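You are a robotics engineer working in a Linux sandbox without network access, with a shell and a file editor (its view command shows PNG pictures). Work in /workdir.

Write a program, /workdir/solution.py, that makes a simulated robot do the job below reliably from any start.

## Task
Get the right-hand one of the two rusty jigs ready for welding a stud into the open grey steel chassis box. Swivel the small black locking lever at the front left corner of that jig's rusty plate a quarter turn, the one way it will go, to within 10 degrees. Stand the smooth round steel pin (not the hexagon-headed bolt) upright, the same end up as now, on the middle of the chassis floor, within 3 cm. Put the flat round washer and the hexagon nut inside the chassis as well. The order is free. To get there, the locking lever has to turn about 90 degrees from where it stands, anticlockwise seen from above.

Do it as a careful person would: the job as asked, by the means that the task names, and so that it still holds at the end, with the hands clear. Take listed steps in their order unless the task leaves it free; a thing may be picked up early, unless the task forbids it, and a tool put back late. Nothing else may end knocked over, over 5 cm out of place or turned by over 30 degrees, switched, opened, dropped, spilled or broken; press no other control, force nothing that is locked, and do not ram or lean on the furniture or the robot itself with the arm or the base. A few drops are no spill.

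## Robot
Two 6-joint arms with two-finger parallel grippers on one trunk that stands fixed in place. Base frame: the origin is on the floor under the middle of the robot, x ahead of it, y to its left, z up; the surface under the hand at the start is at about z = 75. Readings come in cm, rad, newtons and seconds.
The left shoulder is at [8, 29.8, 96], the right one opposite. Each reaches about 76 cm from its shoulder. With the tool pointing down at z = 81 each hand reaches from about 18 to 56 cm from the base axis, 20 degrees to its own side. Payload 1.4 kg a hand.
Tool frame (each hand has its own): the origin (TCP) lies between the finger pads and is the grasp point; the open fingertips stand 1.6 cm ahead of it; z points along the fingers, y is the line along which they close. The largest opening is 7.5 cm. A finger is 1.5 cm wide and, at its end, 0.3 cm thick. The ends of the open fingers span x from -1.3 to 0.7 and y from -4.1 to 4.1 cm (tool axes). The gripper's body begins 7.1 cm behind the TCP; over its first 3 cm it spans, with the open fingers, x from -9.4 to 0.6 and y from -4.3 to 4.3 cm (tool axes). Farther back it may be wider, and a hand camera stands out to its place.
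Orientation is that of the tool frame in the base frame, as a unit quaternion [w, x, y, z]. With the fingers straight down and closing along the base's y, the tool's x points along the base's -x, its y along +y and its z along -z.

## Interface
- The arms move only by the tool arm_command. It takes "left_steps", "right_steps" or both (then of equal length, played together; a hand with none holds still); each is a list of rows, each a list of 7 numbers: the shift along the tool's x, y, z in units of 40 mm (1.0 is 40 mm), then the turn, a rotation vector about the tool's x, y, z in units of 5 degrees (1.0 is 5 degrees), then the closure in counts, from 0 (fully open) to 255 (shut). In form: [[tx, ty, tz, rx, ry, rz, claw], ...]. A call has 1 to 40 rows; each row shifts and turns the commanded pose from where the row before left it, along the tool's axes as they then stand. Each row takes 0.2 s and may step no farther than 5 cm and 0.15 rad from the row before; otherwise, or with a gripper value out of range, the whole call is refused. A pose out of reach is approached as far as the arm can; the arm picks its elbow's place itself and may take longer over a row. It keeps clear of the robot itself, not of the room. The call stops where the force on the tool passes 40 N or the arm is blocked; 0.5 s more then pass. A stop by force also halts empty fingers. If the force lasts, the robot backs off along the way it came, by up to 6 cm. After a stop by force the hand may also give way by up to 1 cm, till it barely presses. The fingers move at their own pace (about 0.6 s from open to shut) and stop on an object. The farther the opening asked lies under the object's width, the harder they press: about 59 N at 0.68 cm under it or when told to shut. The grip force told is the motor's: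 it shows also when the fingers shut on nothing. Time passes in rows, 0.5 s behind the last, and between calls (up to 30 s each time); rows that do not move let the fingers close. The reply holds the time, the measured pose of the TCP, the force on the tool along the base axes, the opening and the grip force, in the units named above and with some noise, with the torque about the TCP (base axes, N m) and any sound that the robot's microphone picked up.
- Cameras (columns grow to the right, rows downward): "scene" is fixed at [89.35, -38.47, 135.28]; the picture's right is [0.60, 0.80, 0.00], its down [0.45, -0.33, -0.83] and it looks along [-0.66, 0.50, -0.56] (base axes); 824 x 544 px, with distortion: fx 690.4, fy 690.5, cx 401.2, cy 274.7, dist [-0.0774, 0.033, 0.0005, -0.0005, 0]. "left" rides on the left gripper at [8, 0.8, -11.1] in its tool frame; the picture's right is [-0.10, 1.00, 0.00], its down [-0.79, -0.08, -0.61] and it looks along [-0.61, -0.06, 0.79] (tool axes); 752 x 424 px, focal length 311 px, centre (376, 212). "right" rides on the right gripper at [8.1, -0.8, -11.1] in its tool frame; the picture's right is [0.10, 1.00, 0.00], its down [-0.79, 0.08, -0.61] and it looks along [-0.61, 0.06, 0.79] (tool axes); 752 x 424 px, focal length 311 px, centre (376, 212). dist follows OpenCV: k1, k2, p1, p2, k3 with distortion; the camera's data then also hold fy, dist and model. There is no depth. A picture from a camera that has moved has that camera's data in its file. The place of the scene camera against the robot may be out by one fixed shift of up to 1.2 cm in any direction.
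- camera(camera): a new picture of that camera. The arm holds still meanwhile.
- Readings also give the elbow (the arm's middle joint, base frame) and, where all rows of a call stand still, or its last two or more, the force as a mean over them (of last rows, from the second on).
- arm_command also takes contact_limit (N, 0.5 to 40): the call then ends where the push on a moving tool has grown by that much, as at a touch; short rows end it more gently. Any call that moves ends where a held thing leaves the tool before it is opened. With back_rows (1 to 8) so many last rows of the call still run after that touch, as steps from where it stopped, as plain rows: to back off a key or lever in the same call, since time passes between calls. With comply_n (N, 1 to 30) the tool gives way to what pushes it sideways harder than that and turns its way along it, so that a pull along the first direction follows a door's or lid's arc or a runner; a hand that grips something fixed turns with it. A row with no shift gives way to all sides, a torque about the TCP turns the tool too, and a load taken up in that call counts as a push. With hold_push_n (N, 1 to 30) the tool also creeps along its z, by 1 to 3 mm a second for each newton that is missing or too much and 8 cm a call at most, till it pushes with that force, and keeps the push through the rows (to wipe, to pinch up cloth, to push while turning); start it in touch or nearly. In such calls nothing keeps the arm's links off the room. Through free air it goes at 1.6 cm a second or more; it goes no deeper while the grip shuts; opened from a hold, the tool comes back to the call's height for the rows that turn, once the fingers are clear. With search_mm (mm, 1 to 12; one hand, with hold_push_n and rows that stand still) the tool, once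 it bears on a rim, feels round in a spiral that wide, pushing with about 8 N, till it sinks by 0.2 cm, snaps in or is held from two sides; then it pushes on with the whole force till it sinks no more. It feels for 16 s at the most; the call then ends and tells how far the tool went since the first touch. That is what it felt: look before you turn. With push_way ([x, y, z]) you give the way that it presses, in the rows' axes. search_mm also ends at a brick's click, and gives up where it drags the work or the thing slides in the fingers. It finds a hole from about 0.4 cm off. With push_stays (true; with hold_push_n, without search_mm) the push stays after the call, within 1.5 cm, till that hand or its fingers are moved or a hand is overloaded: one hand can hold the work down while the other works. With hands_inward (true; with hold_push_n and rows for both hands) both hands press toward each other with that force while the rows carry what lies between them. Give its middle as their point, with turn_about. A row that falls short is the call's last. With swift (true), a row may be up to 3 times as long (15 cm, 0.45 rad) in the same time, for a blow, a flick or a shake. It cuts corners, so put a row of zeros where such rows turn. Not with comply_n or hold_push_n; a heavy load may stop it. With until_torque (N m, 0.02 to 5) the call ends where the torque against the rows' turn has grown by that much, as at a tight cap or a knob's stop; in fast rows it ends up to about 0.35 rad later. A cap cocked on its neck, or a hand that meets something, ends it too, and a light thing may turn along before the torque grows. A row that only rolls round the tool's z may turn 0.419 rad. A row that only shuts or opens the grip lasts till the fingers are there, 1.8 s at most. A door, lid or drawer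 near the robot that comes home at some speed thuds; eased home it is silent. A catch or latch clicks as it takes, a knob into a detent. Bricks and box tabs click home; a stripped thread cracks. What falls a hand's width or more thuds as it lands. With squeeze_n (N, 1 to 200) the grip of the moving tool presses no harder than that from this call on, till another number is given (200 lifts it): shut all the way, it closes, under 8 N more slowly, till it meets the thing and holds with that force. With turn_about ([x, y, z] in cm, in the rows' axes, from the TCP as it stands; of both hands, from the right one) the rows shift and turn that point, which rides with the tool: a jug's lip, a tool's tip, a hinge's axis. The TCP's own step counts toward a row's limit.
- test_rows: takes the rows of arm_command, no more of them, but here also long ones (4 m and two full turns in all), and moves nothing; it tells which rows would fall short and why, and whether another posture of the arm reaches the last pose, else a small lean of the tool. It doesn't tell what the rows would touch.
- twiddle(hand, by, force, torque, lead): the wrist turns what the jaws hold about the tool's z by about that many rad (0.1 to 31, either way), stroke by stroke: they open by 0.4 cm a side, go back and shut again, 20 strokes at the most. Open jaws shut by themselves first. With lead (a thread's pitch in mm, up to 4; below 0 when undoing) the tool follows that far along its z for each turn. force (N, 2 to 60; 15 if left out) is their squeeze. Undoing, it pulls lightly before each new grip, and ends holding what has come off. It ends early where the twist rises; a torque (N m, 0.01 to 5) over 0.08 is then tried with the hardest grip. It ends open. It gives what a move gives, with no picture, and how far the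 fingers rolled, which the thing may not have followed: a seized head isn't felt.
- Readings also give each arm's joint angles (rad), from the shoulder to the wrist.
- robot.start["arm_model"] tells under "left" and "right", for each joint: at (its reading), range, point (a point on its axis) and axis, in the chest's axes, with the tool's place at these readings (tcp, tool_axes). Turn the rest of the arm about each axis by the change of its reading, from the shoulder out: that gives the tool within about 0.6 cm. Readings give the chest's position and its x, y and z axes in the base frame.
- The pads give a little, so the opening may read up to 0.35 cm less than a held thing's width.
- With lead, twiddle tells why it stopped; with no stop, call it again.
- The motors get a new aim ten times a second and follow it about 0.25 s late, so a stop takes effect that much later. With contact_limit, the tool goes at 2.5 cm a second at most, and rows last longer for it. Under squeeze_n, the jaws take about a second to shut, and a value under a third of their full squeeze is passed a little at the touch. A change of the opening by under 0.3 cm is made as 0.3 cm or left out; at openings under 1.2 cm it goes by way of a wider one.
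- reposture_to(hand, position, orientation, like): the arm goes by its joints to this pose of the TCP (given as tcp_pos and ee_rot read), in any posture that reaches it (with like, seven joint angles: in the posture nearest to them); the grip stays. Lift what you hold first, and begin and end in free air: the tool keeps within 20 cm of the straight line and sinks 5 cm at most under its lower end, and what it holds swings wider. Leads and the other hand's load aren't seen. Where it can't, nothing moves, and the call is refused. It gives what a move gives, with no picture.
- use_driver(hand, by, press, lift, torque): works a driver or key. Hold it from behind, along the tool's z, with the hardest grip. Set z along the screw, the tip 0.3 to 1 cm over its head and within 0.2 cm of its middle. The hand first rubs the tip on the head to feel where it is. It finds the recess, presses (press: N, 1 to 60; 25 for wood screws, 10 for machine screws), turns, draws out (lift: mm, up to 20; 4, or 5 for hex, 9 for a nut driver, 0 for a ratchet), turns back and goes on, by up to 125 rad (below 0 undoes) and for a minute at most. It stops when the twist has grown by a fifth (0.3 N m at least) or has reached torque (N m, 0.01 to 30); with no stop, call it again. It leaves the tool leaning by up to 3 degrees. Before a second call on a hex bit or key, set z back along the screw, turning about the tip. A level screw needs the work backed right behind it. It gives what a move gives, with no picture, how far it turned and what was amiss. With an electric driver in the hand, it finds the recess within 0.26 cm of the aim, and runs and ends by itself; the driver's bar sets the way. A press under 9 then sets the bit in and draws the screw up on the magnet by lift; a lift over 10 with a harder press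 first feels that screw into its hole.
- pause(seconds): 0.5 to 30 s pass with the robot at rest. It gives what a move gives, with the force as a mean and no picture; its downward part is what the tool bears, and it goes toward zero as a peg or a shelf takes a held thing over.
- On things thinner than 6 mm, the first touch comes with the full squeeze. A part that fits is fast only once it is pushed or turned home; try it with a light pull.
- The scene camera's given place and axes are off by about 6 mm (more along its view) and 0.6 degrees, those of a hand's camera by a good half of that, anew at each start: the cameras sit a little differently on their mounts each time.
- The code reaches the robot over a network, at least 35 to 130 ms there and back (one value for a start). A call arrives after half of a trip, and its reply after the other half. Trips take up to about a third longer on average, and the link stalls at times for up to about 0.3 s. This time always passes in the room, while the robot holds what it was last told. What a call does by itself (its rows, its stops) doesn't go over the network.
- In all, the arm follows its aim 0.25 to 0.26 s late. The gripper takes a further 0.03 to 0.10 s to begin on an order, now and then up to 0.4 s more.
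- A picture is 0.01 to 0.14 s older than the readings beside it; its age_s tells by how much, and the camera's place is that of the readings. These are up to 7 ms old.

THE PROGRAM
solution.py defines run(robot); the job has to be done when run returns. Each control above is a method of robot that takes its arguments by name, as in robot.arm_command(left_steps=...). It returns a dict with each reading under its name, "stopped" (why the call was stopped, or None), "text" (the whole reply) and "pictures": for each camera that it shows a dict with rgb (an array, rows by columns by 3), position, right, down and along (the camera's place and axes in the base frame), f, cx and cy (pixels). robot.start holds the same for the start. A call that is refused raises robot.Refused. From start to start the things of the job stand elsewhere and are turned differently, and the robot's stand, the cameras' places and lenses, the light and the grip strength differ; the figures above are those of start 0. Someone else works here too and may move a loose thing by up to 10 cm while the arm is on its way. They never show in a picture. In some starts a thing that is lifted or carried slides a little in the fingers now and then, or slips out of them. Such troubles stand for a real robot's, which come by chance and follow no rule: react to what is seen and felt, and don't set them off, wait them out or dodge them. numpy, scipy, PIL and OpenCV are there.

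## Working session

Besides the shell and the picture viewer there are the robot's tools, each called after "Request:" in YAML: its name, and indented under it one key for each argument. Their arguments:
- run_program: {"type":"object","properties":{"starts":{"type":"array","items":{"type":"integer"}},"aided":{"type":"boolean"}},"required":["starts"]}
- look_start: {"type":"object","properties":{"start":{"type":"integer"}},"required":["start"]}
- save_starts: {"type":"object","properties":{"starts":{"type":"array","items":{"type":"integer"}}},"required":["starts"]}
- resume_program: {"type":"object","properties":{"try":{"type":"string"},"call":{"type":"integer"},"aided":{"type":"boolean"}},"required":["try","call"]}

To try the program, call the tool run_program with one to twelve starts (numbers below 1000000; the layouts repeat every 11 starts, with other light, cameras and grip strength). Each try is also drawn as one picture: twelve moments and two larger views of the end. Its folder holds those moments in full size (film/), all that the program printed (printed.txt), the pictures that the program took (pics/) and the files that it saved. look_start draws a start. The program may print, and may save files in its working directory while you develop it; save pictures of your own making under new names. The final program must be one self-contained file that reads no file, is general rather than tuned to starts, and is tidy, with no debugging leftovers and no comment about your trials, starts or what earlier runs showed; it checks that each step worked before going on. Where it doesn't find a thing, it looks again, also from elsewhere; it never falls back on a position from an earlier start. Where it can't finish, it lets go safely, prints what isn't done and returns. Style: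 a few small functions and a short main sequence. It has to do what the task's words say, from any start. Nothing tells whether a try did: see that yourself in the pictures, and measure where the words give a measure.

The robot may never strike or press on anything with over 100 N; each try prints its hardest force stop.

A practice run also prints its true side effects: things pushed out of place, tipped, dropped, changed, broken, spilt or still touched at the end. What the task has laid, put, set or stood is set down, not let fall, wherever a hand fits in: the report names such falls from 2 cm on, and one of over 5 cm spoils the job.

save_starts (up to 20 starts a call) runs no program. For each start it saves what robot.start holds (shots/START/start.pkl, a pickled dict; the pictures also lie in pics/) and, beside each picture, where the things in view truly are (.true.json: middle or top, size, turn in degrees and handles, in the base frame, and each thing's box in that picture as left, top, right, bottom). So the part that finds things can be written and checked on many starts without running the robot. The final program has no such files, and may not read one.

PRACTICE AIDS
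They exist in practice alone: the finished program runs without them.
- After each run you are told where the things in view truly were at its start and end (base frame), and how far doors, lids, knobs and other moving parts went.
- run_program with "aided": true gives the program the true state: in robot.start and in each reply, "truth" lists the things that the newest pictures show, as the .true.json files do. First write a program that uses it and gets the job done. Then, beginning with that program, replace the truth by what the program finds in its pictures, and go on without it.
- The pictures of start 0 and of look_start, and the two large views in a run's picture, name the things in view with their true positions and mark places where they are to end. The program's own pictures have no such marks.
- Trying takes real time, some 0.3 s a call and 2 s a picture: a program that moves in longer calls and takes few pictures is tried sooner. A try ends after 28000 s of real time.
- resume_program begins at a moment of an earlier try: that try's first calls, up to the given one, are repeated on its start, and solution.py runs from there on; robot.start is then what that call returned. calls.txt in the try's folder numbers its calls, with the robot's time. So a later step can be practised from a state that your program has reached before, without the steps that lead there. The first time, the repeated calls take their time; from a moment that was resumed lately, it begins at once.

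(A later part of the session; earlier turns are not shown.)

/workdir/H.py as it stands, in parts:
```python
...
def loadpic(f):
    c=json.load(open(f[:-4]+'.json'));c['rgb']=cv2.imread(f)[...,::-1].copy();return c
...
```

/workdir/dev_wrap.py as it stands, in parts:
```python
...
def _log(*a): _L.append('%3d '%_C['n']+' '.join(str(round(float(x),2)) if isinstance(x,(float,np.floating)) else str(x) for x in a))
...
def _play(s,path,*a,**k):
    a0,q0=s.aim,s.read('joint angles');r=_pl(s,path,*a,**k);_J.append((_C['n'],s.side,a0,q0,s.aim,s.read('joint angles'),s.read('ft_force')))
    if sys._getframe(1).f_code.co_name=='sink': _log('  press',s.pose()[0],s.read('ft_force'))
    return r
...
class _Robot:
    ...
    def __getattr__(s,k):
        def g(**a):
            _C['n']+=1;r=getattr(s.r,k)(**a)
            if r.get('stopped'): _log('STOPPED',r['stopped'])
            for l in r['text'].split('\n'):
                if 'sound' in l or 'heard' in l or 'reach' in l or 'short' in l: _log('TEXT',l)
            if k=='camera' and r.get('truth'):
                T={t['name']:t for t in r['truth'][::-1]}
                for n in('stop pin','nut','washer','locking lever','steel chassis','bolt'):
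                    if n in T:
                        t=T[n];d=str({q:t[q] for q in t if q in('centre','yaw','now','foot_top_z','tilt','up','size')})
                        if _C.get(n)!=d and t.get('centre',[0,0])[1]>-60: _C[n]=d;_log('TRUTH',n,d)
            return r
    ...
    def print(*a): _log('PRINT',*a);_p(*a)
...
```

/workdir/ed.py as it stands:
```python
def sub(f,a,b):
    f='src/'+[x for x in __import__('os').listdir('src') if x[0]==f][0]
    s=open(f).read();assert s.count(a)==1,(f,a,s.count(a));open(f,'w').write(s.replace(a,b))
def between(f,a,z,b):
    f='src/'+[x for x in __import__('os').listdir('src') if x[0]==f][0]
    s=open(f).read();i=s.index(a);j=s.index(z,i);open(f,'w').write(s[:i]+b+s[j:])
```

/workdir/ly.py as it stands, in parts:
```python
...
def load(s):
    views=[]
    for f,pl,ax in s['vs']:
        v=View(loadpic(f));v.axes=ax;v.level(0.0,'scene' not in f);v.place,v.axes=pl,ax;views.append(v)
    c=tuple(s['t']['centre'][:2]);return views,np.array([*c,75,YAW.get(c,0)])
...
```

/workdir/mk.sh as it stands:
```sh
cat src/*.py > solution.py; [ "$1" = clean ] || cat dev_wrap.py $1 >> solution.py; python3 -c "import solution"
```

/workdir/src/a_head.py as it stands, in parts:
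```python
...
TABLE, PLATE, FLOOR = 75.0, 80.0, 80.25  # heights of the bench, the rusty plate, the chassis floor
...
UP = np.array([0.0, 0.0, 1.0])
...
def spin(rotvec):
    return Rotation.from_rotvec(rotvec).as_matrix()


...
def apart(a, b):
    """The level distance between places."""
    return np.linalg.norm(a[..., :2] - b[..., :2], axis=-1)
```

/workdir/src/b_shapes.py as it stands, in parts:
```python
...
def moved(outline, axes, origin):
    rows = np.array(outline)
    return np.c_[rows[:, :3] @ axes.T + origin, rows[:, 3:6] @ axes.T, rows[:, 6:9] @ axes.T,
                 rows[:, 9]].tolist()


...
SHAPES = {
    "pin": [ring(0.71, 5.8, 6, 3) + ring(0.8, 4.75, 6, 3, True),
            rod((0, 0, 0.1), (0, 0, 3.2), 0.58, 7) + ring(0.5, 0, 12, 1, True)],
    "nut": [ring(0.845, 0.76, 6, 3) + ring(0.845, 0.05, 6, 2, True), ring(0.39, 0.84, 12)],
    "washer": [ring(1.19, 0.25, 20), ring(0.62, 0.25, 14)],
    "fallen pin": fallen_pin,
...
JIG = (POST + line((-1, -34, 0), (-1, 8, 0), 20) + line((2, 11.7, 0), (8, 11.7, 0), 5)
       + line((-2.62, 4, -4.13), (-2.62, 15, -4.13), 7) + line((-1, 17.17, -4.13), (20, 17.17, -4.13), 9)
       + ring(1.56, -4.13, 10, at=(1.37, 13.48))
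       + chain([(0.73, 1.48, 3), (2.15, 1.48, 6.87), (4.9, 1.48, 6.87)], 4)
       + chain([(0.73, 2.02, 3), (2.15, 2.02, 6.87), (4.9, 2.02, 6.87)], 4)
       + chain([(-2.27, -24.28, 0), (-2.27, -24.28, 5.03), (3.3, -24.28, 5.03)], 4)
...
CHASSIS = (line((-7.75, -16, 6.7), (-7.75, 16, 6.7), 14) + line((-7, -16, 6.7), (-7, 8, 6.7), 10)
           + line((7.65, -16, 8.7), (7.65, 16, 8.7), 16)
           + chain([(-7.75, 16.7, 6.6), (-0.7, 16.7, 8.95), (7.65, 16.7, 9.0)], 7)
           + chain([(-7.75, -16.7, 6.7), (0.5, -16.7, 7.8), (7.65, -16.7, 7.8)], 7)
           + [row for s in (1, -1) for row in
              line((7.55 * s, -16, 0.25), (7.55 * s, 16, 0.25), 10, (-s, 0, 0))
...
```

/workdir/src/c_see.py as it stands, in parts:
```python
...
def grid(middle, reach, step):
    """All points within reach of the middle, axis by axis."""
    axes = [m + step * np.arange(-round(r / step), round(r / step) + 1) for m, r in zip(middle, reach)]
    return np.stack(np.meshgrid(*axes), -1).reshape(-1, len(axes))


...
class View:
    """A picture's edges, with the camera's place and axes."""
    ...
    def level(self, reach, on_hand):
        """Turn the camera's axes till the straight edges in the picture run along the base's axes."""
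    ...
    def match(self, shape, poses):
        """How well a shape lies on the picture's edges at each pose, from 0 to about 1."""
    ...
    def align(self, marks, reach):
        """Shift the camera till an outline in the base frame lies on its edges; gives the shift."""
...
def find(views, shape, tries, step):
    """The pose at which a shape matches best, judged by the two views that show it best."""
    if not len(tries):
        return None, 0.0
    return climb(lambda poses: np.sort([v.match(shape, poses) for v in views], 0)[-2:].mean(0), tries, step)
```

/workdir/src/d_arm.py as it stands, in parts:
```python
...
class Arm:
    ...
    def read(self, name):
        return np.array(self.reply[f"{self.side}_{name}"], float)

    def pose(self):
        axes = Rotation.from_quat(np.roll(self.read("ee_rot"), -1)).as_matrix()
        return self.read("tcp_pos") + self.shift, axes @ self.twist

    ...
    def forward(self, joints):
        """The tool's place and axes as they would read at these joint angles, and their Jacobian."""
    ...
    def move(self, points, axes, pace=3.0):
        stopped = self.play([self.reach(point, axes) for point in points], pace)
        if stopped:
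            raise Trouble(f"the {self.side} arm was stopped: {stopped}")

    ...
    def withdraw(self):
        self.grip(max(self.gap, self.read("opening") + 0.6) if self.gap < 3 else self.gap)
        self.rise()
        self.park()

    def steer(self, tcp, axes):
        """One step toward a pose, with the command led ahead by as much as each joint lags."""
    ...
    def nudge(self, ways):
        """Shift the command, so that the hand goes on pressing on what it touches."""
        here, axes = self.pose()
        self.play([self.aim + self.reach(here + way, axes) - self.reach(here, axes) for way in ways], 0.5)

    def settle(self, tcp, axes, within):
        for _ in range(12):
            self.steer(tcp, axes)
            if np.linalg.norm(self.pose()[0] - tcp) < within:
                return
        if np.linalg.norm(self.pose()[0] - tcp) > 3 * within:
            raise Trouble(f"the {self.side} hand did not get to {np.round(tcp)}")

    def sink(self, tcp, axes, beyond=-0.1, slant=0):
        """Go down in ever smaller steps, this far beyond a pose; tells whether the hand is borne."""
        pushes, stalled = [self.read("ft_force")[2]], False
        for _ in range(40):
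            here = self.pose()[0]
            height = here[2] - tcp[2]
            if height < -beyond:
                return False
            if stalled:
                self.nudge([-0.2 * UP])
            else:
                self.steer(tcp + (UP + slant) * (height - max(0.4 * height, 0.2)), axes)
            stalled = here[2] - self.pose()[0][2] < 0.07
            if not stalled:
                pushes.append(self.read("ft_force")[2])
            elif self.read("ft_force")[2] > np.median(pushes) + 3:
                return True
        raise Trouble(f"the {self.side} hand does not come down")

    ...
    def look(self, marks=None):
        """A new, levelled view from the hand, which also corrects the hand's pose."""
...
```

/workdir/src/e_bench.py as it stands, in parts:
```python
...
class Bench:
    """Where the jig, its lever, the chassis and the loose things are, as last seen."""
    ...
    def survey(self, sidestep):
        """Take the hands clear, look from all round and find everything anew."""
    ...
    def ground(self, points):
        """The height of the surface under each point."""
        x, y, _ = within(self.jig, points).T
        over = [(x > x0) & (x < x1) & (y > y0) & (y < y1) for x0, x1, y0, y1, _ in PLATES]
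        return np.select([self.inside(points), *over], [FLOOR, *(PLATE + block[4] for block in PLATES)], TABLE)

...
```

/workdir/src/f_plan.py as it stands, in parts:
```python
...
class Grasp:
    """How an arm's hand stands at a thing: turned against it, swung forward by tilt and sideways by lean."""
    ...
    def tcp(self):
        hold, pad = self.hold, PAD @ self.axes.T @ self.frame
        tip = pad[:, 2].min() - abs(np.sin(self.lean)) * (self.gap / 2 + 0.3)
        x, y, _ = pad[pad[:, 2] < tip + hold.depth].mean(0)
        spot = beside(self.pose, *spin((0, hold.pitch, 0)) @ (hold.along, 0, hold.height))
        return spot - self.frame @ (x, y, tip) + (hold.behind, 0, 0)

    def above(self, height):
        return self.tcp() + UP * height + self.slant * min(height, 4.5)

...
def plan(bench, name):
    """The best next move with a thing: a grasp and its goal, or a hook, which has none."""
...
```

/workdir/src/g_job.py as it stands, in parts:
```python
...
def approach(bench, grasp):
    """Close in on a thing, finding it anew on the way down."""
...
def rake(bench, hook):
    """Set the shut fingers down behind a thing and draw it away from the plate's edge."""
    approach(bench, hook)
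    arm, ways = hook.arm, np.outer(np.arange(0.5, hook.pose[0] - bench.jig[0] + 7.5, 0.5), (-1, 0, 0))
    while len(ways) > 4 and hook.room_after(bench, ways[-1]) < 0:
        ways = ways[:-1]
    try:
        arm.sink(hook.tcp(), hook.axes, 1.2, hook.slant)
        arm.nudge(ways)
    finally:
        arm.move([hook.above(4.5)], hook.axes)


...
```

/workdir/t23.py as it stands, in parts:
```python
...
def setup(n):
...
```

```bash
cd /workdir && grep -E 'TRUTH nut|PLAN|PRINT|find nut' runs/040_start233/log.txt | cut -c1-190 | head -12; echo; python3 - <<'EOF'
import glob,re,ast,numpy as np
seen=set()
for f in sorted(glob.glob('runs/*/log.txt')):
    last={};jig=None
    for l in open(f):
        m=re.match(r'\s*(\d+) TRUTH (nut|washer|locking lever|stop pin) (.*)',l)
        if not m: continue
        try: d=ast.literal_eval(m[3])
        except Exception: continue
        if not isinstance(d,dict) or 'centre' not in d: continue
        c=np.array(d['centre'])
        if m[2]=='locking lever':
            if jig is None: jig=c-(0,0.8,2.6)
            continue
        p=last.get(m[2]);last[m[2]]=c
        if p is not None and jig is not None and abs(p[2]-c[2])<0.2 and p[2]<78.2 and np.linalg.norm(c-p)>2.5:
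            print(f[5:17],m[2],(p-jig)[:2].round(1),'->',(c-jig)[:2].round(1),round(np.linalg.norm(c-p),1))
EOF
```

```text
  1 TRUTH nut {'centre': [34.8, -8.4, 75.4], 'size': [1.9, 1.6, 0.8], 'yaw': 153.0, 'tilt': 0, 'foot_top_z': [75.0, 75.8]}
 29 find nut [34.83 -8.12 74.97  0.42] 0.36 [0.35 0.37 0.09 0.12 0.01 0.01 0.14 0.01 0.01]
 47 find nut [34.82 -8.11 74.98  0.54] 0.52 [0.33 0.37 0.12 0.16 0.01 0.54 0.47 0.35 0.35 0.5  0.01 0.01 0.16 0.02 0.01]
 47 PLAN right pin a0.0 b0.0 at [ 15.1  -13.47   0.2    0.64] yaw36 turn0 tilt20 lean0.0 room3.3 cost 1.4 -> right pin a0.0 b0.0 at [ 14.69 -13.68   0.25   0.  ] yaw35 turn35 tilt20 lean0.0 
101 find nut [38.72 29.73 75.78  1.45] 0.42 [0.01 0.01 0.05 0.06 0.01 0.01 0.01 0.38 0.45]
101 find nut [34.75 -8.17 75.    0.55] 0.34 [0.34 0.34 0.13 0.14 0.01 0.01 0.03 0.01 0.01]
119 find nut [34.75 -8.22 74.99 -0.48] 0.45 [0.34 0.32 0.12 0.12 0.01 0.4  0.43 0.39 0.4  0.48 0.01 0.01 0.03 0.01 0.01]
119 PLAN right nut a0.0 b0.4 at [ -0.05 -20.7   -5.01  -0.48] yaw90 turn118 tilt0 lean-0.8 room0.5 cost 3.8 -> None
124 find nut [34.52 -8.4  75.37 -0.51] 0.52 
128 find nut [34.42 -8.49 75.34 -0.48] 0.68 
146 TRUTH nut {'centre': [32.7, -8.6, 75.4], 'size': [1.9, 1.6, 0.8], 'yaw': 146.0, 'tilt': 0, 'foot_top_z': [75.0, 75.8]}
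165 find nut [32.8  -8.2  75.05  0.56] 0.64 [0.43 0.43 0.6  0.24 0.03 0.01 0.67 0.01 0.01]

008_start10/ nut [-7.   7.6] -> [-4.6 -1. ] 8.9
008_start9/l nut [-5.   9.7] -> [-6.9 17.2] 7.7
015_start101 nut [ -7.4 -15.2] -> [ -3.1 -22.8] 8.7
015_start106 washer [-8.3 17.9] -> [-8.2  8.3] 9.6
015_start109 nut [-7.   7.6] -> [-4.9  0.3] 7.6
018_start101 nut [ -7.4 -15.2] -> [ -7.1 -21. ] 5.8
018_start112 nut [ -7.4 -15.2] -> [ -0.9 -22.5] 9.8
029_start0/l stop pin [-5.8 -3.1] -> [-3.  -4.3] 3.0
029_start1/l stop pin [ -7.9 -10.3] -> [-8.5 15.7] 26.0
029_start6/l stop pin [-6.3 -1.5] -> [-7.3 21.9] 23.4
031_start127 nut [-7.7  7.5] -> [-5.1  0.1] 7.8
031_start129 nut [-9.1 11.6] -> [-7.7 21.4] 9.9
033_start2/l stop pin [ -5.8 -23.5] -> [-6.7 12. ] 35.5
034_start0/l stop pin [-7.4  1.2] -> [-7.8 17.2] 16.0
035_start10/ stop pin [-7.4 17.6] -> [-8.1 14.7] 3.0
036_start11/ stop pin [-4.5  1.9] -> [-4.6 -2.1] 4.0
036_start11/ stop pin [-4.6 -2.1] -> [-7.6 17.3] 19.6
036_start12/ stop pin [ -3.2 -15.8] -> [-7.6 17.9] 34.0
036_start15/ stop pin [ -6.6 -25.5] -> [ -8. -29.] 3.8
036_start17/ stop pin [-4.8 -2.7] -> [-7.3 21.7] 24.5
036_start19/ stop pin [-3.  3.] -> [-7.4 20.8] 18.3
036_start21/ stop pin [-4.7  0.9] -> [-7.4 16.5] 15.8
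```

```bash
cd /workdir && cat > t42.py <<'EOF'
from t23 import *
arms,b,T=setup(2)
marks=moved(JIG,np.eye(3),b.jig[:3])+moved(CHASSIS,spin(UP*b.chassis[3]),b.chassis[:3])
fs=sorted(glob.glob('runs/039_start233/pics/*.png'),key=lambda f:int(f.split('/')[-1].split('_')[0]))
sc=[i for i,f in enumerate(fs) if 'scene' in f][3:9]
def one(i):
    vs=[]
    for f in fs[i-4:i+11]:
        v=View(loadpic(f));v.level(0.04 if 'scene' in f else 0.12,'scene' not in f);v.align(marks,3);vs.append(v)
    pickle.dump([(f,v.place,v.axes) for f,v in zip(fs[i-4:i+11],vs)],open(f'v/s233_{i}.pkl','wb'))
    tries, step = grid(b.jig + (8, -3, 0, 0), (19, 42, 0, 0), 0.3), (0.15, 0.15, 0.03, 0.3)
    tries[:, 2] = b.ground(tries[:, :3])
    tries = np.r_[tries, grid(b.jig + (0.6, -15, TABLE - PLATE, 0), (1.8, 18, 0, 0), 0.3)]
    tries[:, 3] = np.random.default_rng(0).uniform(0, np.pi / 3, len(tries))
    tries=tries[apart(tries,T['nut'])<11];t=np.array([35.6,-9.2,75,0])
    p,m=find(vs,SHAPES['nut'],tries[(apart(tries,t)<0.7)&(tries[:,2]<76)],step)
    q,n=find(vs,SHAPES['nut'],tries[apart(tries,t)>1.6],step)
    return '%s %.2f %s | other %s %.2f'%(p,m,np.array([v.match(SHAPES['nut'],p[None])[0] for v in vs]),q,n)
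from multiprocessing import Pool
for s in Pool(2).map(one,sc): print(s)
a=arms[1];print(a.model['point'],a.model['tcp'],a.model['range'],a.model['at'])
EOF
OMP_NUM_THREADS=1 python3 t42.py; sed -n '/119 PLAN/,/146 TRUTH/p' runs/040_start233/log.txt | cut -c1-140 | grep -v align | head -30
```

```text
[35.4  -8.43 75.07  0.04] 0.23 [0.19 0.04 0.27 0.03 0.02 0.01 0.12 0.01 0.01 0.01 0.05 0.04 0.04 0.02 0.04] | other [29.47 -6.69 74.9   0.45] 0.33
[34.73 -8.36 75.03  0.53] 0.50 [0.22 0.34 0.04 0.23 0.02 0.01 0.07 0.01 0.01 0.01 0.49 0.52 0.29 0.36 0.33] | other [29.47 -6.68 74.93  0.73] 0.34
[34.71 -8.39 75.04  0.56] 0.51 [0.24 0.41 0.13 0.11 0.01 0.01 0.1  0.01 0.01 0.01 0.49 0.52 0.26 0.36 0.38] | other [29.11 -3.27 74.92 -0.51] 0.32
[35.46 -9.15 75.05  0.62] 0.33 [0.23 0.31 0.2  0.35 0.01 0.01 0.03 0.01 0.01 0.01 0.19 0.23 0.08 0.19 0.12] | other [31.1   1.47 74.97  0.72] 0.33
[35.51 -9.13 75.02  0.58] 0.30 [0.21 0.31 0.17 0.3  0.01 0.01 0.04 0.01 0.01 0.01 0.24 0.23 0.2  0.2  0.15] | other [31.1   1.5  74.98  0.7 ] 0.33
[35.51 -9.14 75.08  0.64] 0.31 [0.25 0.36 0.22 0.02 0.01 0.01 0.02 0.01 0.01 0.01 0.26 0.21 0.11 0.1  0.1 ] | other [29.46 -6.7  74.91  0.79] 0.33
[[  6.   -30.    -4.09]
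 [  8.   -30.     0.  ]
 [  8.   -30.     0.  ]
 [ 19.91 -30.03  23.56]
 [ 44.12 -30.09  16.48]
 [ 48.08 -30.1    9.08]
 [ 44.13 -30.11   5.55]] [ 39.74 -30.19  -7.56] [[-2.58  3.02]
 [-1.54  2.06]
 [ 0.    0.  ]
 [ 0.52  3.05]
 [-1.54  1.54]
 [ 0.03  3.11]
 [-2.06  2.06]] [-0.    0.47  0.    1.63  1.05  1.58 -0.01]
119 PLAN right nut a0.0 b0.4 at [ -0.05 -20.7   -5.01  -0.48] yaw90 turn118 tilt0 lean-0.8 room0.5 cost 3.8 -> None
121 look right tcp [28.79 -8.47 93.98] shift [-0.27 -0.18 -0.31] twist [-0.27  0.48  2.16]
122 grip 0.0 -> 0.0 0.1 [28.78 -8.57 93.79]
123   steer [29.52 -8.31 85.32] off [-0.13 -0.42 -0.27] [-0.7  0.3  0.2] F [-1.4  0.3  0.7]
124 look right tcp [29.42 -8.7  85.04] shift [-0.25 -0.15 -0.32] twist [-0.37  0.28  1.93]
124 find nut [34.52 -8.4  75.37 -0.51] 0.52 
125   steer [30.84 -8.48 79.7 ] off [-0.28 -0.47 -0.32] [-0.5  0.1  0.3] F [-1.4  0.9  2.3]
126   steer [30.84 -8.48 79.7 ] off [-0.1  -0.23 -0.27] [-0.5  0.4 -0.1] F [-0.9 -2.3 -0.1]
127   steer [30.84 -8.48 79.7 ] off [ 0.06  0.16 -0.09] [ 0.6 -0.3 -0.1] F [ 0.5  1.4 -1.1]
128 look right tcp [30.92 -8.49 79.65] shift [-0.22 -0.32 -0.28] twist [-0.5   0.4   1.93]
128 find nut [34.42 -8.49 75.34 -0.48] 0.68 
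129   steer [31.99 -8.58 78.46] off [0.11 0.29 0.3 ] [ 1.1 -0.8 -0.6] F [-1.7 -1.9  1.8]
130   steer [32.54 -8.58 77.93] off [0.12 0.12 0.08] [ 0.4 -0.3  0.1] F [-1.2 -1.   2.1]
131   steer [33.   -8.58 77.47] off [0.06 0.03 0.02] [ 0.3 -0.2  0.1] F [-2.1 -2.5  1.9]
132   steer [33.32 -8.58 77.16] off [0.12 0.15 0.03] [ 0.3 -0.2  0.1] F [-1.6 -0.9  1.9]
133   steer [33.51 -8.58 76.98] off [0.18 0.27 0.18] [ 0.6 -0.5  0.1] F [-1.6 -1.6  2.4]
136 sink True
139 grip 0.6 -> 0.61 0.1 [28.98 -9.   80.97]
142 grip 7.5 -> 7.5 0.1 [19.84 29.96 99.98]
146 TRUTH nut {'centre': [32.7, -8.6, 75.4], 'size': [1.9, 1.6, 0.8], 'yaw': 146.0, 'tilt': 0, 'foot_top_z': [75.0, 75.8]}
```

```bash
cd /workdir && python3 - <<'EOF'
import glob,json,cv2,numpy as np
fs=sorted(glob.glob('runs/039_start233/pics/*.png'),key=lambda f:int(f.split('/')[-1].split('_')[0]))
ims=[]
for f in fs[45:125]:
    j=json.load(open(f[:-3]+'json'))
    if j['position'][2]<96 and 'right' in f:
        im=cv2.imread(f);n=f.split('/')[-1];print(n,np.round(j['position'],1))
        c=cv2.resize(im[20:280,230:490],(400,400),interpolation=cv2.INTER_CUBIC)
        c=np.uint8(255*(c/255)**0.7)
        cv2.putText(c,n,(5,20),0,0.6,(0,255,255),2);ims.append(c)
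ims=ims[:6]
while len(ims)<6: ims.append(ims[0]*0)
cv2.imwrite('v/m.png',np.vstack([np.hstack(ims[0::2]),np.hstack(ims[1::2])]))
EOF
sed -n 140,290p runs/039_start233/calls.txt | awk '{printf "%s", ($4=="camera"?"C"$1" ":"a")} END {print ""}'; sed -n '/119 PLAN/,/146 TRUTH/p' runs/040_start233/log.txt | grep press
```

```text
175_right.png [ 22.4 -16.4  93.7]
177_right.png [ 23.5 -16.3  88.4]
243_right.png [ 22.6 -16.1  93.9]
245_right.png [ 23.6 -16.4  88.3]
aC141 aaC144 aC146 aaaaaaaaaaaaaaaaaC164 aC166 aaC169 aC171 aC173 aC175 aC177 aaC180 aC182 aaC185 aC187 aC189 aaaaC194 aC196 aC198 aaaaC203 aaC206 aC208 aaaaaaaaaaaaaaaaaC226 aC228 aaC231 aC233 aC235 aC237 aC239 aaC242 aC244 aaC247 aC249 aC251 aaaaC256 aC258 aC260 aaaaC265 aaC268 aC270 aaaaaaaaaaaaaaaaaaaa
```

View /workdir/v/m.png

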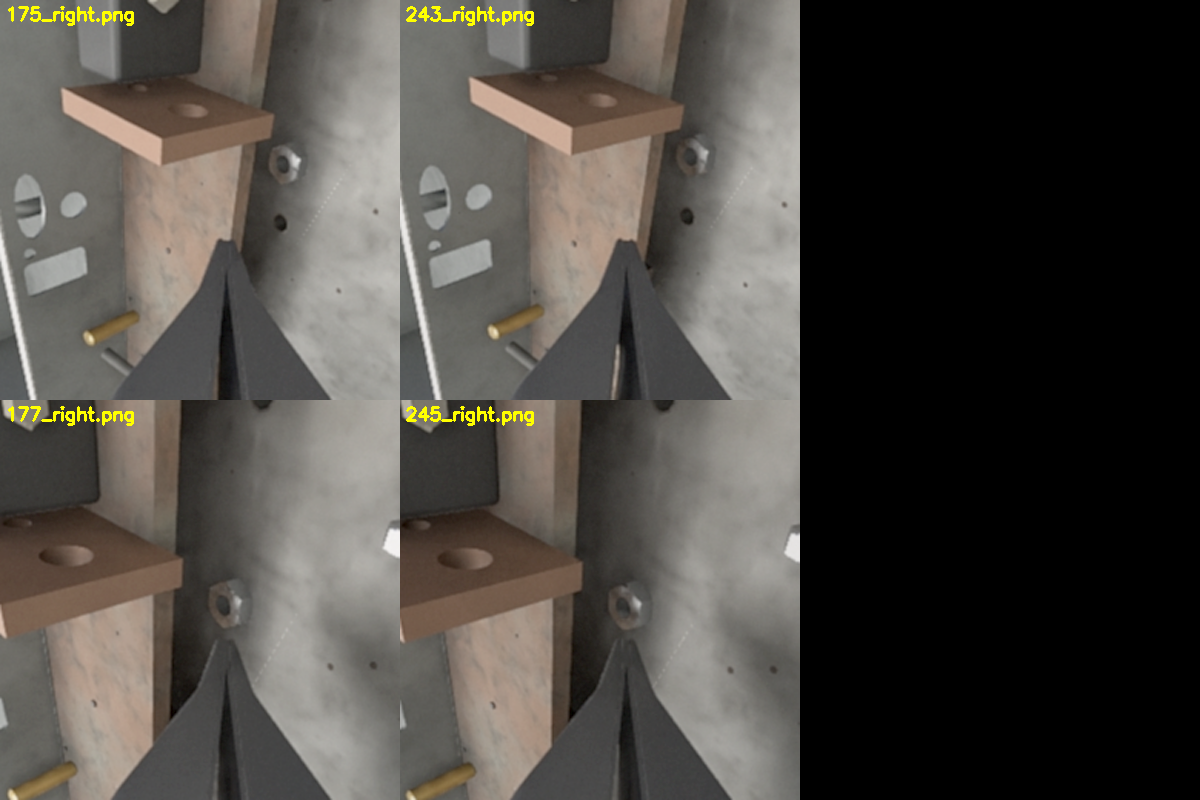

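```bash
cd /workdir && sed -i "s/if sys._getframe(1).f_code.co_name=='sink'/if sys._getframe(1).f_code.co_name=='nudge'/" dev_wrap.py && cat > x10.py <<'EOF'

def _run(robot):
    b=Bench(robot)
    b.last_seen['nut']=np.array([27.4,-2.9,75,0])
    b.survey(0)
    for i in range(3):
        g,goal=plan(b,'nut');a=g.arm;approach(b,g);a.tried=[]
        a.sink(g.tcp(),g.axes,1.2,g.slant)
        v=a.look();_log('TIP',a.pose()[0]+a.pose()[1]@(0,0,1.6)-g.pose[:3]);cv2.imwrite(f'c{i}.png',v.rgb[...,::-1])
        if i==2:
            for k in range(5):
                a.nudge([(-0.5,0,0),(-1,0,0)]);v=a.look();_log('TIP',a.pose()[0]+a.pose()[1]@(0,0,1.6)-g.pose[:3]);cv2.imwrite(f'c{3+k}.png',v.rgb[...,::-1])
        a.move([g.above(4.5)],g.axes);a.withdraw()
EOF
sh mk.sh x10.py
```

```text
(no output)
```

Request:
resume_program:
  try: "039_start233"
  call: 111
  aided: true

```text
start 233: the program ran to its end; ended at 500 s after 131 calls; force stops 0; side effects: none; picture: runs/041_start233/film.png
truly, at the start (base frame, cm): locking lever middle [34.8, 13.1, 82.6], turned to 0.0 degrees (shut 0.0, open 90.0); stop pin middle [28.5, -8.9, 77.9], turned -62.0 degrees; steel chassis middle [49.5, -1.5, 84.6], turned -90.0 degrees; washer middle [39.1, 31.0, 75.1], turned 103.0 degrees; nut middle [27.4, -2.9, 75.4], turned 147.0 degrees; right swing clamp arm middle [47.6, -22.4, 90.5], turned to 0.0 degrees (shut 0.0, open 90.0); right swing clamp rod middle [51.6, -22.4, 87.3], slid to 0.0 (shut 0.0, open 1.2); air tube offcut middle [44.2, -38.8, 75.3], turned -90.0 degrees; start box lead middle [26.5, -31.0, 74.4]; steel strip middle [55.4, -36.7, 75.1], turned -72.0 degrees; bolt middle [28.0, -15.7, 75.9], turned -90.0 degrees; red start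 button middle [51.1, -49.2, 82.8], slid to -0.0 (shut 0.0, open 0.4); start button box middle [50.4, -48.5, 78.9], turned -48.0 degrees; foot switch middle [33.6, 54.6, 79.3], turned -90.0 degrees; rear jig near clamp arm middle [52.9, 54.4, 92.7], turned to 0.0 degrees (shut 0.0, open 90.0); rear jig near clamp rod middle [52.9, 52.1, 88.3], slid to 0.0 (shut 0.0, open 2.5)
truly, at the end (base frame, cm): locking lever middle [34.8, 13.1, 82.6], turned to 0.0 degrees (shut 0.0, open 90.0); stop pin middle [49.9, -1.2, 83.1], turned -85.0 degrees; steel chassis middle [49.5, -1.5, 84.6], turned -90.0 degrees; washer middle [39.1, 31.0, 75.1], turned 103.0 degrees; nut middle [33.0, -8.9, 75.4], turned 146.0 degrees; start box lead middle [26.5, -31.0, 74.4]; right swing clamp arm middle [47.6, -22.4, 90.5], turned to 0.0 degrees (shut 0.0, open 90.0); bolt middle [28.0, -15.7, 75.9], turned -90.0 degrees; left swing clamp rod middle [46.2, 20.0, 87.5], slid to 0.0 (shut 0.0, open 3.0); left swing clamp arm middle [48.5, 20.0, 91.7], turned to 0.0 degrees (shut 0.0, open 90.0); right swing clamp rod middle [51.6, -22.4, 87.3], slid to 0.0 (shut 0.0, open 1.2); air tube offcut middle [44.2, -38.8, 75.3], turned -90.0 degrees; foot switch middle [33.6, 54.6, 79.3], turned -90.0 degrees; pedal lead middle [25.6, 38.9, 66.1]; red start button middle [51.1, -49.2, 82.8], slid to -0.0 (shut 0.0, open 0.4); start button box middle [50.4, -48.5, 78.9], turned -48.0 degrees
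truly, parts that move: locking lever turns from 0 (shut) to 90 (open) degrees: 0 at the start, 0 to 0 on the way, 0 at the end; right swing clamp arm turns from 0 (shut) to 90 (open) degrees: 0 at the start, 0 to 0 on the way, 0 at the end; right swing clamp rod slides from 0 (shut) to 12 (open) mm: 0 at the start, 0 to 0 on the way, 0 at the end; red start button slides from 0 (shut) to 4 (open) mm: -0 at the start, -0 to -0 on the way, -0 at the end; rear jig near clamp arm turns from 0 (shut) to 90 (open) degrees: 0 at the start, 0 to 0 on the way, 0 at the end; rear jig near clamp rod slides from 0 (shut) to 25 (open) mm: 0 at the start, 0 to 0 on the way, 0 at the end; left swing clamp rod slides from 0 (shut) to 30 (open) mm: 0 at the start, 0 to 0 on the way, 0 at the end; left swing clamp arm turns from 0 (shut) to 90 (open) degrees: 0 at the start, 0 to 0 on the way, 0 at the end
```

```bash
cd /workdir && sed -n '/PLAN/,$p' runs/041_start233/log.txt | grep -E 'PLAN|find nut|TIP|TRUTH nut|press' | cut -c1-110; python3 - <<'EOF'
import cv2,numpy as np
ims=[np.uint8(255*(cv2.resize(cv2.imread(f'runs/041_start233/c{i}.png')[120:240,320:440],(280,280),interpolation=cv2.INTER_CUBIC)/255)**0.6) for i in range(8)]
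cv2.imwrite('v/m.png',np.vstack([np.hstack(ims[:4]),np.hstack(ims[4:])]))
EOF
```

```text
 47 PLAN right nut a0.0 b0.4 at [ -0.05 -20.61  -4.95   0.54] yaw90 turn59 tilt0 lean-0.8 room0.5 cost 3.8 -> 
 52 find nut [34.3  -8.39 75.54  0.53] 0.49 
 56 find nut [34.39 -8.48 75.43  0.58] 0.69 
 63   press [33.92 -8.35 77.06] [ 0.3 -1.7  4.1]
 64   press [34.13 -8.15 77.03] [-1.5 -1.4  4.8]
 65   press [34.27 -8.06 77.04] [-0.4 -1.8  5. ]
 66 TIP [1.07 0.44 0.54]
 70 PLAN right nut a0.0 b0.4 at [ -0.05 -20.61  -4.95   0.54] yaw90 turn59 tilt0 lean-0.8 room0.5 cost 3.8 -> 
 75 find nut [34.33 -8.43 75.55  0.54] 0.55 
 82 find nut [34.15 -8.63 75.58  0.59] 0.62 
 90   press [33.88 -8.43 77.12] [-1.1  0.1  3.6]
 91   press [33.97 -8.34 77.1 ] [-1.8 -0.4  3.7]
 92   press [34.08 -8.31 77.08] [-0.9 -1.1  4.5]
 93   press [34.23 -8.27 77.03] [-2.1 -1.8  5.4]
 94 TRUTH nut {'centre': [34.8, -8.4, 75.4], 'size': [1.9, 1.6, 0.8], 'yaw': 152.0, 'tilt': 0, 'foot_top_z': [
 94 TIP [1.27 0.36 0.39]
 98 PLAN right nut a0.0 b0.4 at [ -0.05 -20.61  -4.95   0.54] yaw90 turn59 tilt0 lean-0.8 room0.5 cost 3.8 -> 
100 TRUTH nut {'centre': [34.6, -8.5, 75.4], 'size': [1.9, 1.6, 0.8], 'yaw': 152.0, 'tilt': 0, 'foot_top_z': [
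103 find nut [34.09 -8.59 75.69  0.54] 0.43 
106 find nut [34.21 -8.57 75.41  0.56] 0.67 
113   press [33.71 -8.41 77.05] [-2.3 -2.2  3.6]
114   press [33.86 -8.35 77.03] [-1.6 -0.5  4.4]
115   press [34.02 -8.15 77.04] [-1.7 -1.   4.4]
116   press [34.15 -8.05 76.98] [-1.1 -2.1  5.2]
117 TRUTH nut {'centre': [35.0, -8.5, 75.4], 'size': [1.9, 1.6, 0.8], 'yaw': 152.0, 'tilt': 0, 'foot_top_z': [
117 TIP [1.13 0.54 0.51]
118   press [33.56 -7.9  76.97] [0.7 1.8 2.3]
119 TRUTH nut {'centre': [34.9, -8.5, 75.4], 'size': [1.9, 1.6, 0.8], 'yaw': 152.0, 'tilt': 0, 'foot_top_z': [
119 TIP [0.55 0.68 0.51]
120   press [32.74 -7.92 76.98] [ 2.9 -0.3  0.8]
121 TRUTH nut {'centre': [34.4, -8.7, 75.4], 'size': [1.9, 1.6, 0.8], 'yaw': 149.0, 'tilt': 0, 'foot_top_z': [
121 TIP [-0.26  0.66  0.53]
122   press [31.73 -7.95 76.97] [2.7 0.5 1. ]
123 TRUTH nut {'centre': [33.3, -8.7, 75.4], 'size': [1.9, 1.6, 0.8], 'yaw': 146.0, 'tilt': 0, 'foot_top_z': [
123 TIP [-1.27  0.62  0.52]
124   press [31.68 -7.97 76.96] [1.7 1.8 1. ]
125 TRUTH nut {'centre': [33.3, -8.8, 75.4], 'size': [1.9, 1.6, 0.8], 'yaw': 146.0, 'tilt': 0, 'foot_top_z': [
125 TIP [-1.32  0.6   0.51]
126   press [31.67 -7.95 76.95] [3.1 1.9 1.1]
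127 TIP [-1.33  0.62  0.5 ]
```

View /workdir/v/m.png

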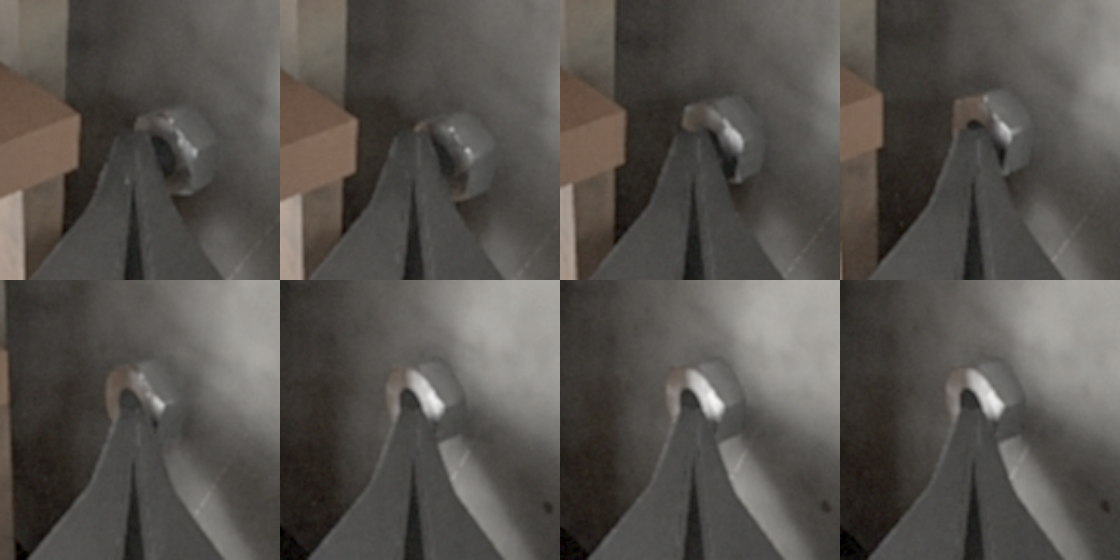

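```bash
cd /workdir && grep -E 'TEXT|STOPPED' runs/041_start233/log.txt runs/040_start233/log.txt| cut -c1-250 | head -5; python3 - <<'EOF'
from ed import *
sub('d','self.nudge([-0.2 * UP])','self.nudge([0.2 * (slant - UP)])')
sub('g','''    arm, ways = hook.arm, np.outer(np.arange(0.5, hook.pose[0] - bench.jig[0] + 7.5, 0.5), (-1, 0, 0))
''','''    arm, ways = hook.arm, np.outer(np.arange(0.5, hook.pose[0] - bench.jig[0] + 7.5, 0.5), (-1, 0, 0))
''')
sub('g','arm.nudge(ways)','arm.nudge(ways - 0.7 * UP)')
EOF
cat > x10.py <<'EOF'

def _run(robot):
    b=Bench(robot)
    b.last_seen['nut']=np.array([27.4,-2.9,75,0])
    for i in range(5):
        try:
            b.survey(0)
            g,goal=plan(b,'nut');a=g.arm
            if not i: g0=g;p0=g.pose.copy()
            if goal: break
            rake(b,g);a.tried=[];a.look()
            c=np.array(eval(_C['nut'])['centre'])
            if c[0]<34.2:
                h=Grasp(a,g0.hold._replace(behind=-1.8),np.r_[c[:2]+(0,0.1),75.25,p0[3]],g0.turn,g0.tilt,-0.6)
                a.settle(h.above(3),h.axes,0.2);a.look(b.marks);a.sink(h.tcp(),h.axes,slant=h.slant)
                for d in np.arange(0.3,6,0.3):
                    a.steer(h.tcp()+(d,0,0),h.axes);robot.camera(camera=a.side)
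                    if eval(_C['nut'])['centre'][0]>34.45: break
                a.move([h.above(4.5)],h.axes)
        except Trouble as t: print(t)
EOF
sh mk.sh x10.py
```

```text
(no output)
```

Request:
resume_program:
  try: "039_start233"
  call: 111
  aided: true

```text
start 233: the program ran to its end; ended at 889 s after 299 calls; force stops 0; side effects: none; picture: runs/042_start233/film.png
truly, at the start (base frame, cm): locking lever middle [34.8, 13.1, 82.6], turned to 0.0 degrees (shut 0.0, open 90.0); stop pin middle [28.5, -8.9, 77.9], turned -62.0 degrees; steel chassis middle [49.5, -1.5, 84.6], turned -90.0 degrees; washer middle [39.1, 31.0, 75.1], turned 103.0 degrees; nut middle [27.4, -2.9, 75.4], turned 147.0 degrees; right swing clamp arm middle [47.6, -22.4, 90.5], turned to 0.0 degrees (shut 0.0, open 90.0); right swing clamp rod middle [51.6, -22.4, 87.3], slid to 0.0 (shut 0.0, open 1.2); air tube offcut middle [44.2, -38.8, 75.3], turned -90.0 degrees; start box lead middle [26.5, -31.0, 74.4]; steel strip middle [55.4, -36.7, 75.1], turned -72.0 degrees; bolt middle [28.0, -15.7, 75.9], turned -90.0 degrees; red start button middle [51.1, -49.2, 82.8], slid to -0.0 (shut 0.0, open 0.4); start button box middle [50.4, -48.5, 78.9], turned -48.0 degrees; foot switch middle [33.6, 54.6, 79.3], turned -90.0 degrees; rear jig near clamp arm middle [52.9, 54.4, 92.7], turned to 0.0 degrees (shut 0.0, open 90.0); rear jig near clamp rod middle [52.9, 52.1, 88.3], slid to 0.0 (shut 0.0, open 2.5)
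truly, at the end (base frame, cm): locking lever middle [34.8, 13.1, 82.6], turned to 0.0 degrees (shut 0.0, open 90.0); stop pin middle [49.9, -1.2, 83.1], turned -85.0 degrees; steel chassis middle [49.5, -1.5, 84.6], turned -90.0 degrees; washer middle [39.1, 31.0, 75.1], turned 103.0 degrees; nut middle [34.5, -8.8, 75.4], turned 149.0 degrees; right swing clamp arm middle [47.6, -22.4, 90.5], turned to 0.0 degrees (shut 0.0, open 90.0); right swing clamp rod middle [51.6, -22.4, 87.3], slid to 0.0 (shut 0.0, open 1.2); bolt middle [28.0, -15.7, 75.9], turned -90.0 degrees; left swing clamp rod middle [46.2, 20.0, 87.5], slid to 0.0 (shut 0.0, open 3.0); left swing clamp arm middle [48.5, 20.0, 91.7], turned to 0.0 degrees (shut 0.0, open 90.0); foot switch middle [33.6, 54.6, 79.3], turned -90.0 degrees; pedal lead middle [25.6, 38.9, 66.1]; start box lead middle [26.5, -31.0, 74.4]; air tube offcut middle [44.2, -38.8, 75.3], turned -90.0 degrees; steel strip middle [55.4, -36.7, 75.1], turned -72.0 degrees; earth lead middle [25.9, 4.1, 67.6]
truly, parts that move: locking lever turns from 0 (shut) to 90 (open) degrees: 0 at the start, 0 to 0 on the way, 0 at the end; right swing clamp arm turns from 0 (shut) to 90 (open) degrees: 0 at the start, 0 to 0 on the way, 0 at the end; right swing clamp rod slides from 0 (shut) to 12 (open) mm: 0 at the start, 0 to 0 on the way, 0 at the end; red start button slides from 0 (shut) to 4 (open) mm: -0 at the start, -0 to -0 on the way, -0 at the end; rear jig near clamp arm turns from 0 (shut) to 90 (open) degrees: 0 at the start, 0 to 0 on the way, 0 at the end; rear jig near clamp rod slides from 0 (shut) to 25 (open) mm: 0 at the start, 0 to 0 on the way, 0 at the end; left swing clamp rod slides from 0 (shut) to 30 (open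) mm: 0 at the start, 0 to 0 on the way, 0 at the end; left swing clamp arm turns from 0 (shut) to 90 (open) degrees: 0 at the start, 0 to 0 on the way, 0 at the end
the nut is no longer where it was
the right arm was stopped: out of reach
```

```bash
cd /workdir && sed -n '/PLAN/,$p' runs/042_start233/log.txt | grep -E 'PLAN|PRINT|STOPPED|TEXT|TRUTH nut|press|find nut.*[0-9] $' | sed "s/'size.*//" | cut -c1-260
```

```text
 47 PLAN right nut a0.0 b0.4 at [ -0.09 -20.65  -4.95   0.51] yaw90 turn61 tilt0 lean-0.8 room0.5 cost 3.8 -> None
 52 find nut [34.32 -8.38 75.53  0.56] 0.41 
 56 find nut [34.5  -8.36 75.26  0.58] 0.7 
 62   press [33.88 -8.13 77.09] [-0.6  0.   2.4]
 63   press [33.87 -8.02 77.07] [ 0.1 -1.7  4.1]
 64   press [33.88 -7.97 77.07] [ 0.2 -0.7  4.6]
 65   press [32.41 -7.6  76.94] [ 2.1 -0.2  2.9]
 67 TRUTH nut {'centre': [33.1, -8.7, 75.4], 
 79 TRUTH nut {'centre': [33.2, -8.7, 75.4], 
 81 TRUTH nut {'centre': [33.4, -8.7, 75.4], 
 83 TRUTH nut {'centre': [33.5, -8.7, 75.4], 
 85 TRUTH nut {'centre': [34.0, -8.8, 75.4], 
 87 TRUTH nut {'centre': [34.2, -8.7, 75.4], 
 89 TRUTH nut {'centre': [34.3, -8.6, 75.4], 
 91 TRUTH nut {'centre': [34.8, -8.8, 75.4], 
137 PLAN right nut a0.0 b0.4 at [ -0.02 -21.03  -4.93   0.53] yaw90 turn60 tilt0 lean-0.8 room0.4 cost 3.9 -> None
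142 find nut [34.51 -8.76 75.46  0.52] 0.39 
142 PRINT the nut is no longer where it was
187 PLAN right nut a0.0 b0.4 at [ -0.   -21.15  -5.02   0.54] yaw90 turn59 tilt0 lean-0.8 room0.4 cost 4.9 -> None
192 find nut [34.5  -8.73 75.41  0.49] 0.46 
196 find nut [34.38 -8.93 75.5   0.52] 0.58 
201   press [33.97 -8.52 77.39] [-0.3 -0.7  2.1]
204   press [ 31.4  -10.04  76.26] [ 2.1  1.6 -0.2]
206 TRUTH nut {'centre': [34.7, -8.8, 75.4], 
251 PLAN right nut a0.0 b0.4 at [ -0.12 -21.13  -5.05   0.58] yaw90 turn57 tilt0 lean-0.8 room0.5 cost 3.6 -> None
256 find nut [34.33 -8.61 75.38  0.55] 0.43 
259 find nut [34.2  -8.83 75.5   0.45] 0.68 
265   press [34.28 -9.2  77.12] [-0.4 -1.8  2. ]
266   press [34.26 -9.12 77.11] [-0.4 -0.5  3. ]
267   press [34.23 -9.04 77.08] [ 0.2 -1.   2.9]
268   press [34.16 -8.96 77.08] [1.2 0.2 2.9]
269   press [34.09 -8.94 77.08] [1.4 0.2 3.3]
270   press [34.01 -8.93 77.05] [1.3 0.7 3.5]
271   press [33.97 -8.93 77.01] [ 1.3 -0.3  6.3]
272   press [33.31 -8.86 76.91] [ 2.7 -0.7  5.8]
274 TRUTH nut {'centre': [34.5, -8.8, 75.4], 
299 TEXT right hand out of reach, approached as far as the arm can: row 2 (row 2: joint 4 at its end (1 is at the shoulder); short by 2.2 cm and 0.052 rad)
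299 PRINT the right arm was stopped: out of reach
```

```bash
cd /workdir && awk '$1>=196 && $1<=206' runs/042_start233/log.txt | grep -v -E 'align|TRUTH' | cut -c1-130; python3 - <<'EOF'
import pickle,numpy as np
np.set_printoptions(precision=2,suppress=True,linewidth=200)
V,J=pickle.load(open('runs/042_start233/finds.pkl','rb'))
for j in J:
    if 199<=j[0]<=205 or j[0] in (270,271,272,297,298,299): print(j[0],j[1],j[4],j[5])
EOF
```

```text
196 look right tcp [30.82 -9.1  79.61] shift [-0.03 -0.27 -0.35] twist [-0.48  0.49  2.1 ]
196 find nut [34.38 -8.93 75.5   0.52] 0.58 
197   steer [32.07 -9.01 78.5 ] off [ 0.86 -0.24  0.11] [-0.1  0.2 -0.1] F [-1.9 -2.2  1.8]
198   steer [32.68 -9.01 77.9 ] off [0.35 0.31 0.05] [ 1.1 -0.3  0.4] F [-0.1 -0.6  1.2]
199   steer [33.09 -9.01 77.5 ] off [ 0.67 -0.92 -0.15] [-0.   0.2 -1.7] F [-1.8 -1.5  0.9]
200   steer [33.46 -9.01 77.14] off [0.64 0.38 0.39] [-0.1 -1.1  1. ] F [-0.9 -0.7  1.9]
201   press [33.97 -8.52 77.39] [-0.3 -0.7  2.1]
202   steer [33.44 -9.01 77.16] off [ 0.06  0.39 -0.06] [0.4 0.  0.7] F [1.6 0.5 0.9]
203   steer [33.71 -9.01 76.9 ] off [ 0.75 -0.82  0.14] [ 0.2 -0.2 -1.9] F [-2.8 -1.6  4.2]
203 sink True
204   press [ 31.4  -10.04  76.26] [ 2.1  1.6 -0.2]
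206 look right tcp [29.93 -9.58 80.97] shift [-0.03 -0.27 -0.35] twist [-0.34  0.42  2.08]
199 right [ 1.04  0.54  0.    2.41 -0.28  2.26 -0.71] [ 1.01  0.54  0.    2.42 -0.31  2.23 -0.75]
200 right [ 1.06  0.56  0.    2.4  -0.33  2.26 -0.76] [ 1.02  0.56  0.    2.4  -0.35  2.24 -0.8 ]
201 right [ 1.07  0.57  0.    2.4  -0.33  2.26 -0.75] [ 1.03  0.56  0.    2.4  -0.36  2.24 -0.8 ]
202 right [ 1.07  0.55  0.    2.41 -0.3   2.23 -0.72] [ 1.03  0.56  0.    2.4  -0.34  2.23 -0.77]
203 right [ 1.02  0.57  0.    2.4  -0.3   2.24 -0.72] [ 0.99  0.57  0.    2.4  -0.34  2.23 -0.77]
204 right [ 1.12  0.57  0.    2.45 -0.27  2.28 -0.6 ] [ 1.08  0.58  0.    2.45 -0.32  2.29 -0.66]
205 right [ 1.16  0.34  0.    2.45 -0.06  2.29 -0.6 ] [ 1.13  0.36  0.    2.46 -0.09  2.28 -0.65]
270 right [ 1.06  0.61  0.    2.42 -0.37  2.28 -0.67] [ 1.03  0.59  0.    2.41 -0.41  2.29 -0.73]
271 right [ 1.07  0.61  0.    2.42 -0.37  2.28 -0.67] [ 1.03  0.6   0.    2.41 -0.42  2.29 -0.73]
272 right [ 1.17  0.61  0.    2.47 -0.33  2.34 -0.54] [ 1.06  0.61  0.    2.42 -0.45  2.34 -0.69]
297 right [ 0.49  0.58  0.    0.97  1.43  1.58 -0.03] [ 0.45  0.74  0.    0.72  1.53  1.57 -0.08]
299 right [ 0.49  0.78  0.    0.64  1.53  1.57 -0.08] [ 0.49  0.78  0.    0.64  1.53  1.57 -0.08]
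```

```bash
cd /workdir && python3 - <<'EOF'
s=open('dev_wrap.py').read()
s=s.replace("if 'sound' in l or 'heard' in l or 'reach' in l or 'short' in l: _log('TEXT',l)","""key=''.join(c for c in l if c.isalpha())
                if 'sound' in l or 'heard' in l or 'reach' in l or 'short' in l or key not in _C: _log('TEXT',l[:300])
                _C[key]=1""")
open('dev_wrap.py','w').write(s)
EOF
cat > x11.py <<'EOF'

def _run(robot):
    b=Bench(robot)
    b.last_seen['nut']=np.array([27.4,-2.9,75,0])
    b.survey(0)
    g,goal=plan(b,'nut');a=g.arm;approach(b,g)
    a.sink(g.tcp(),g.axes,1.2,g.slant)
    for k in range(7): a.nudge([(-0.5,0,0),(-1,0,0)]);_log('AIM',a.forward(a.aim)[0]-a.read('tcp_pos'))
    a.move([g.above(4.5)],g.axes);_log('AIM',a.forward(a.aim)[0]-a.read('tcp_pos'));a.withdraw();_log('AIM',a.forward(a.aim)[0]-a.read('tcp_pos'))
EOF
sh mk.sh x11.py
```

```text
(no output)
```

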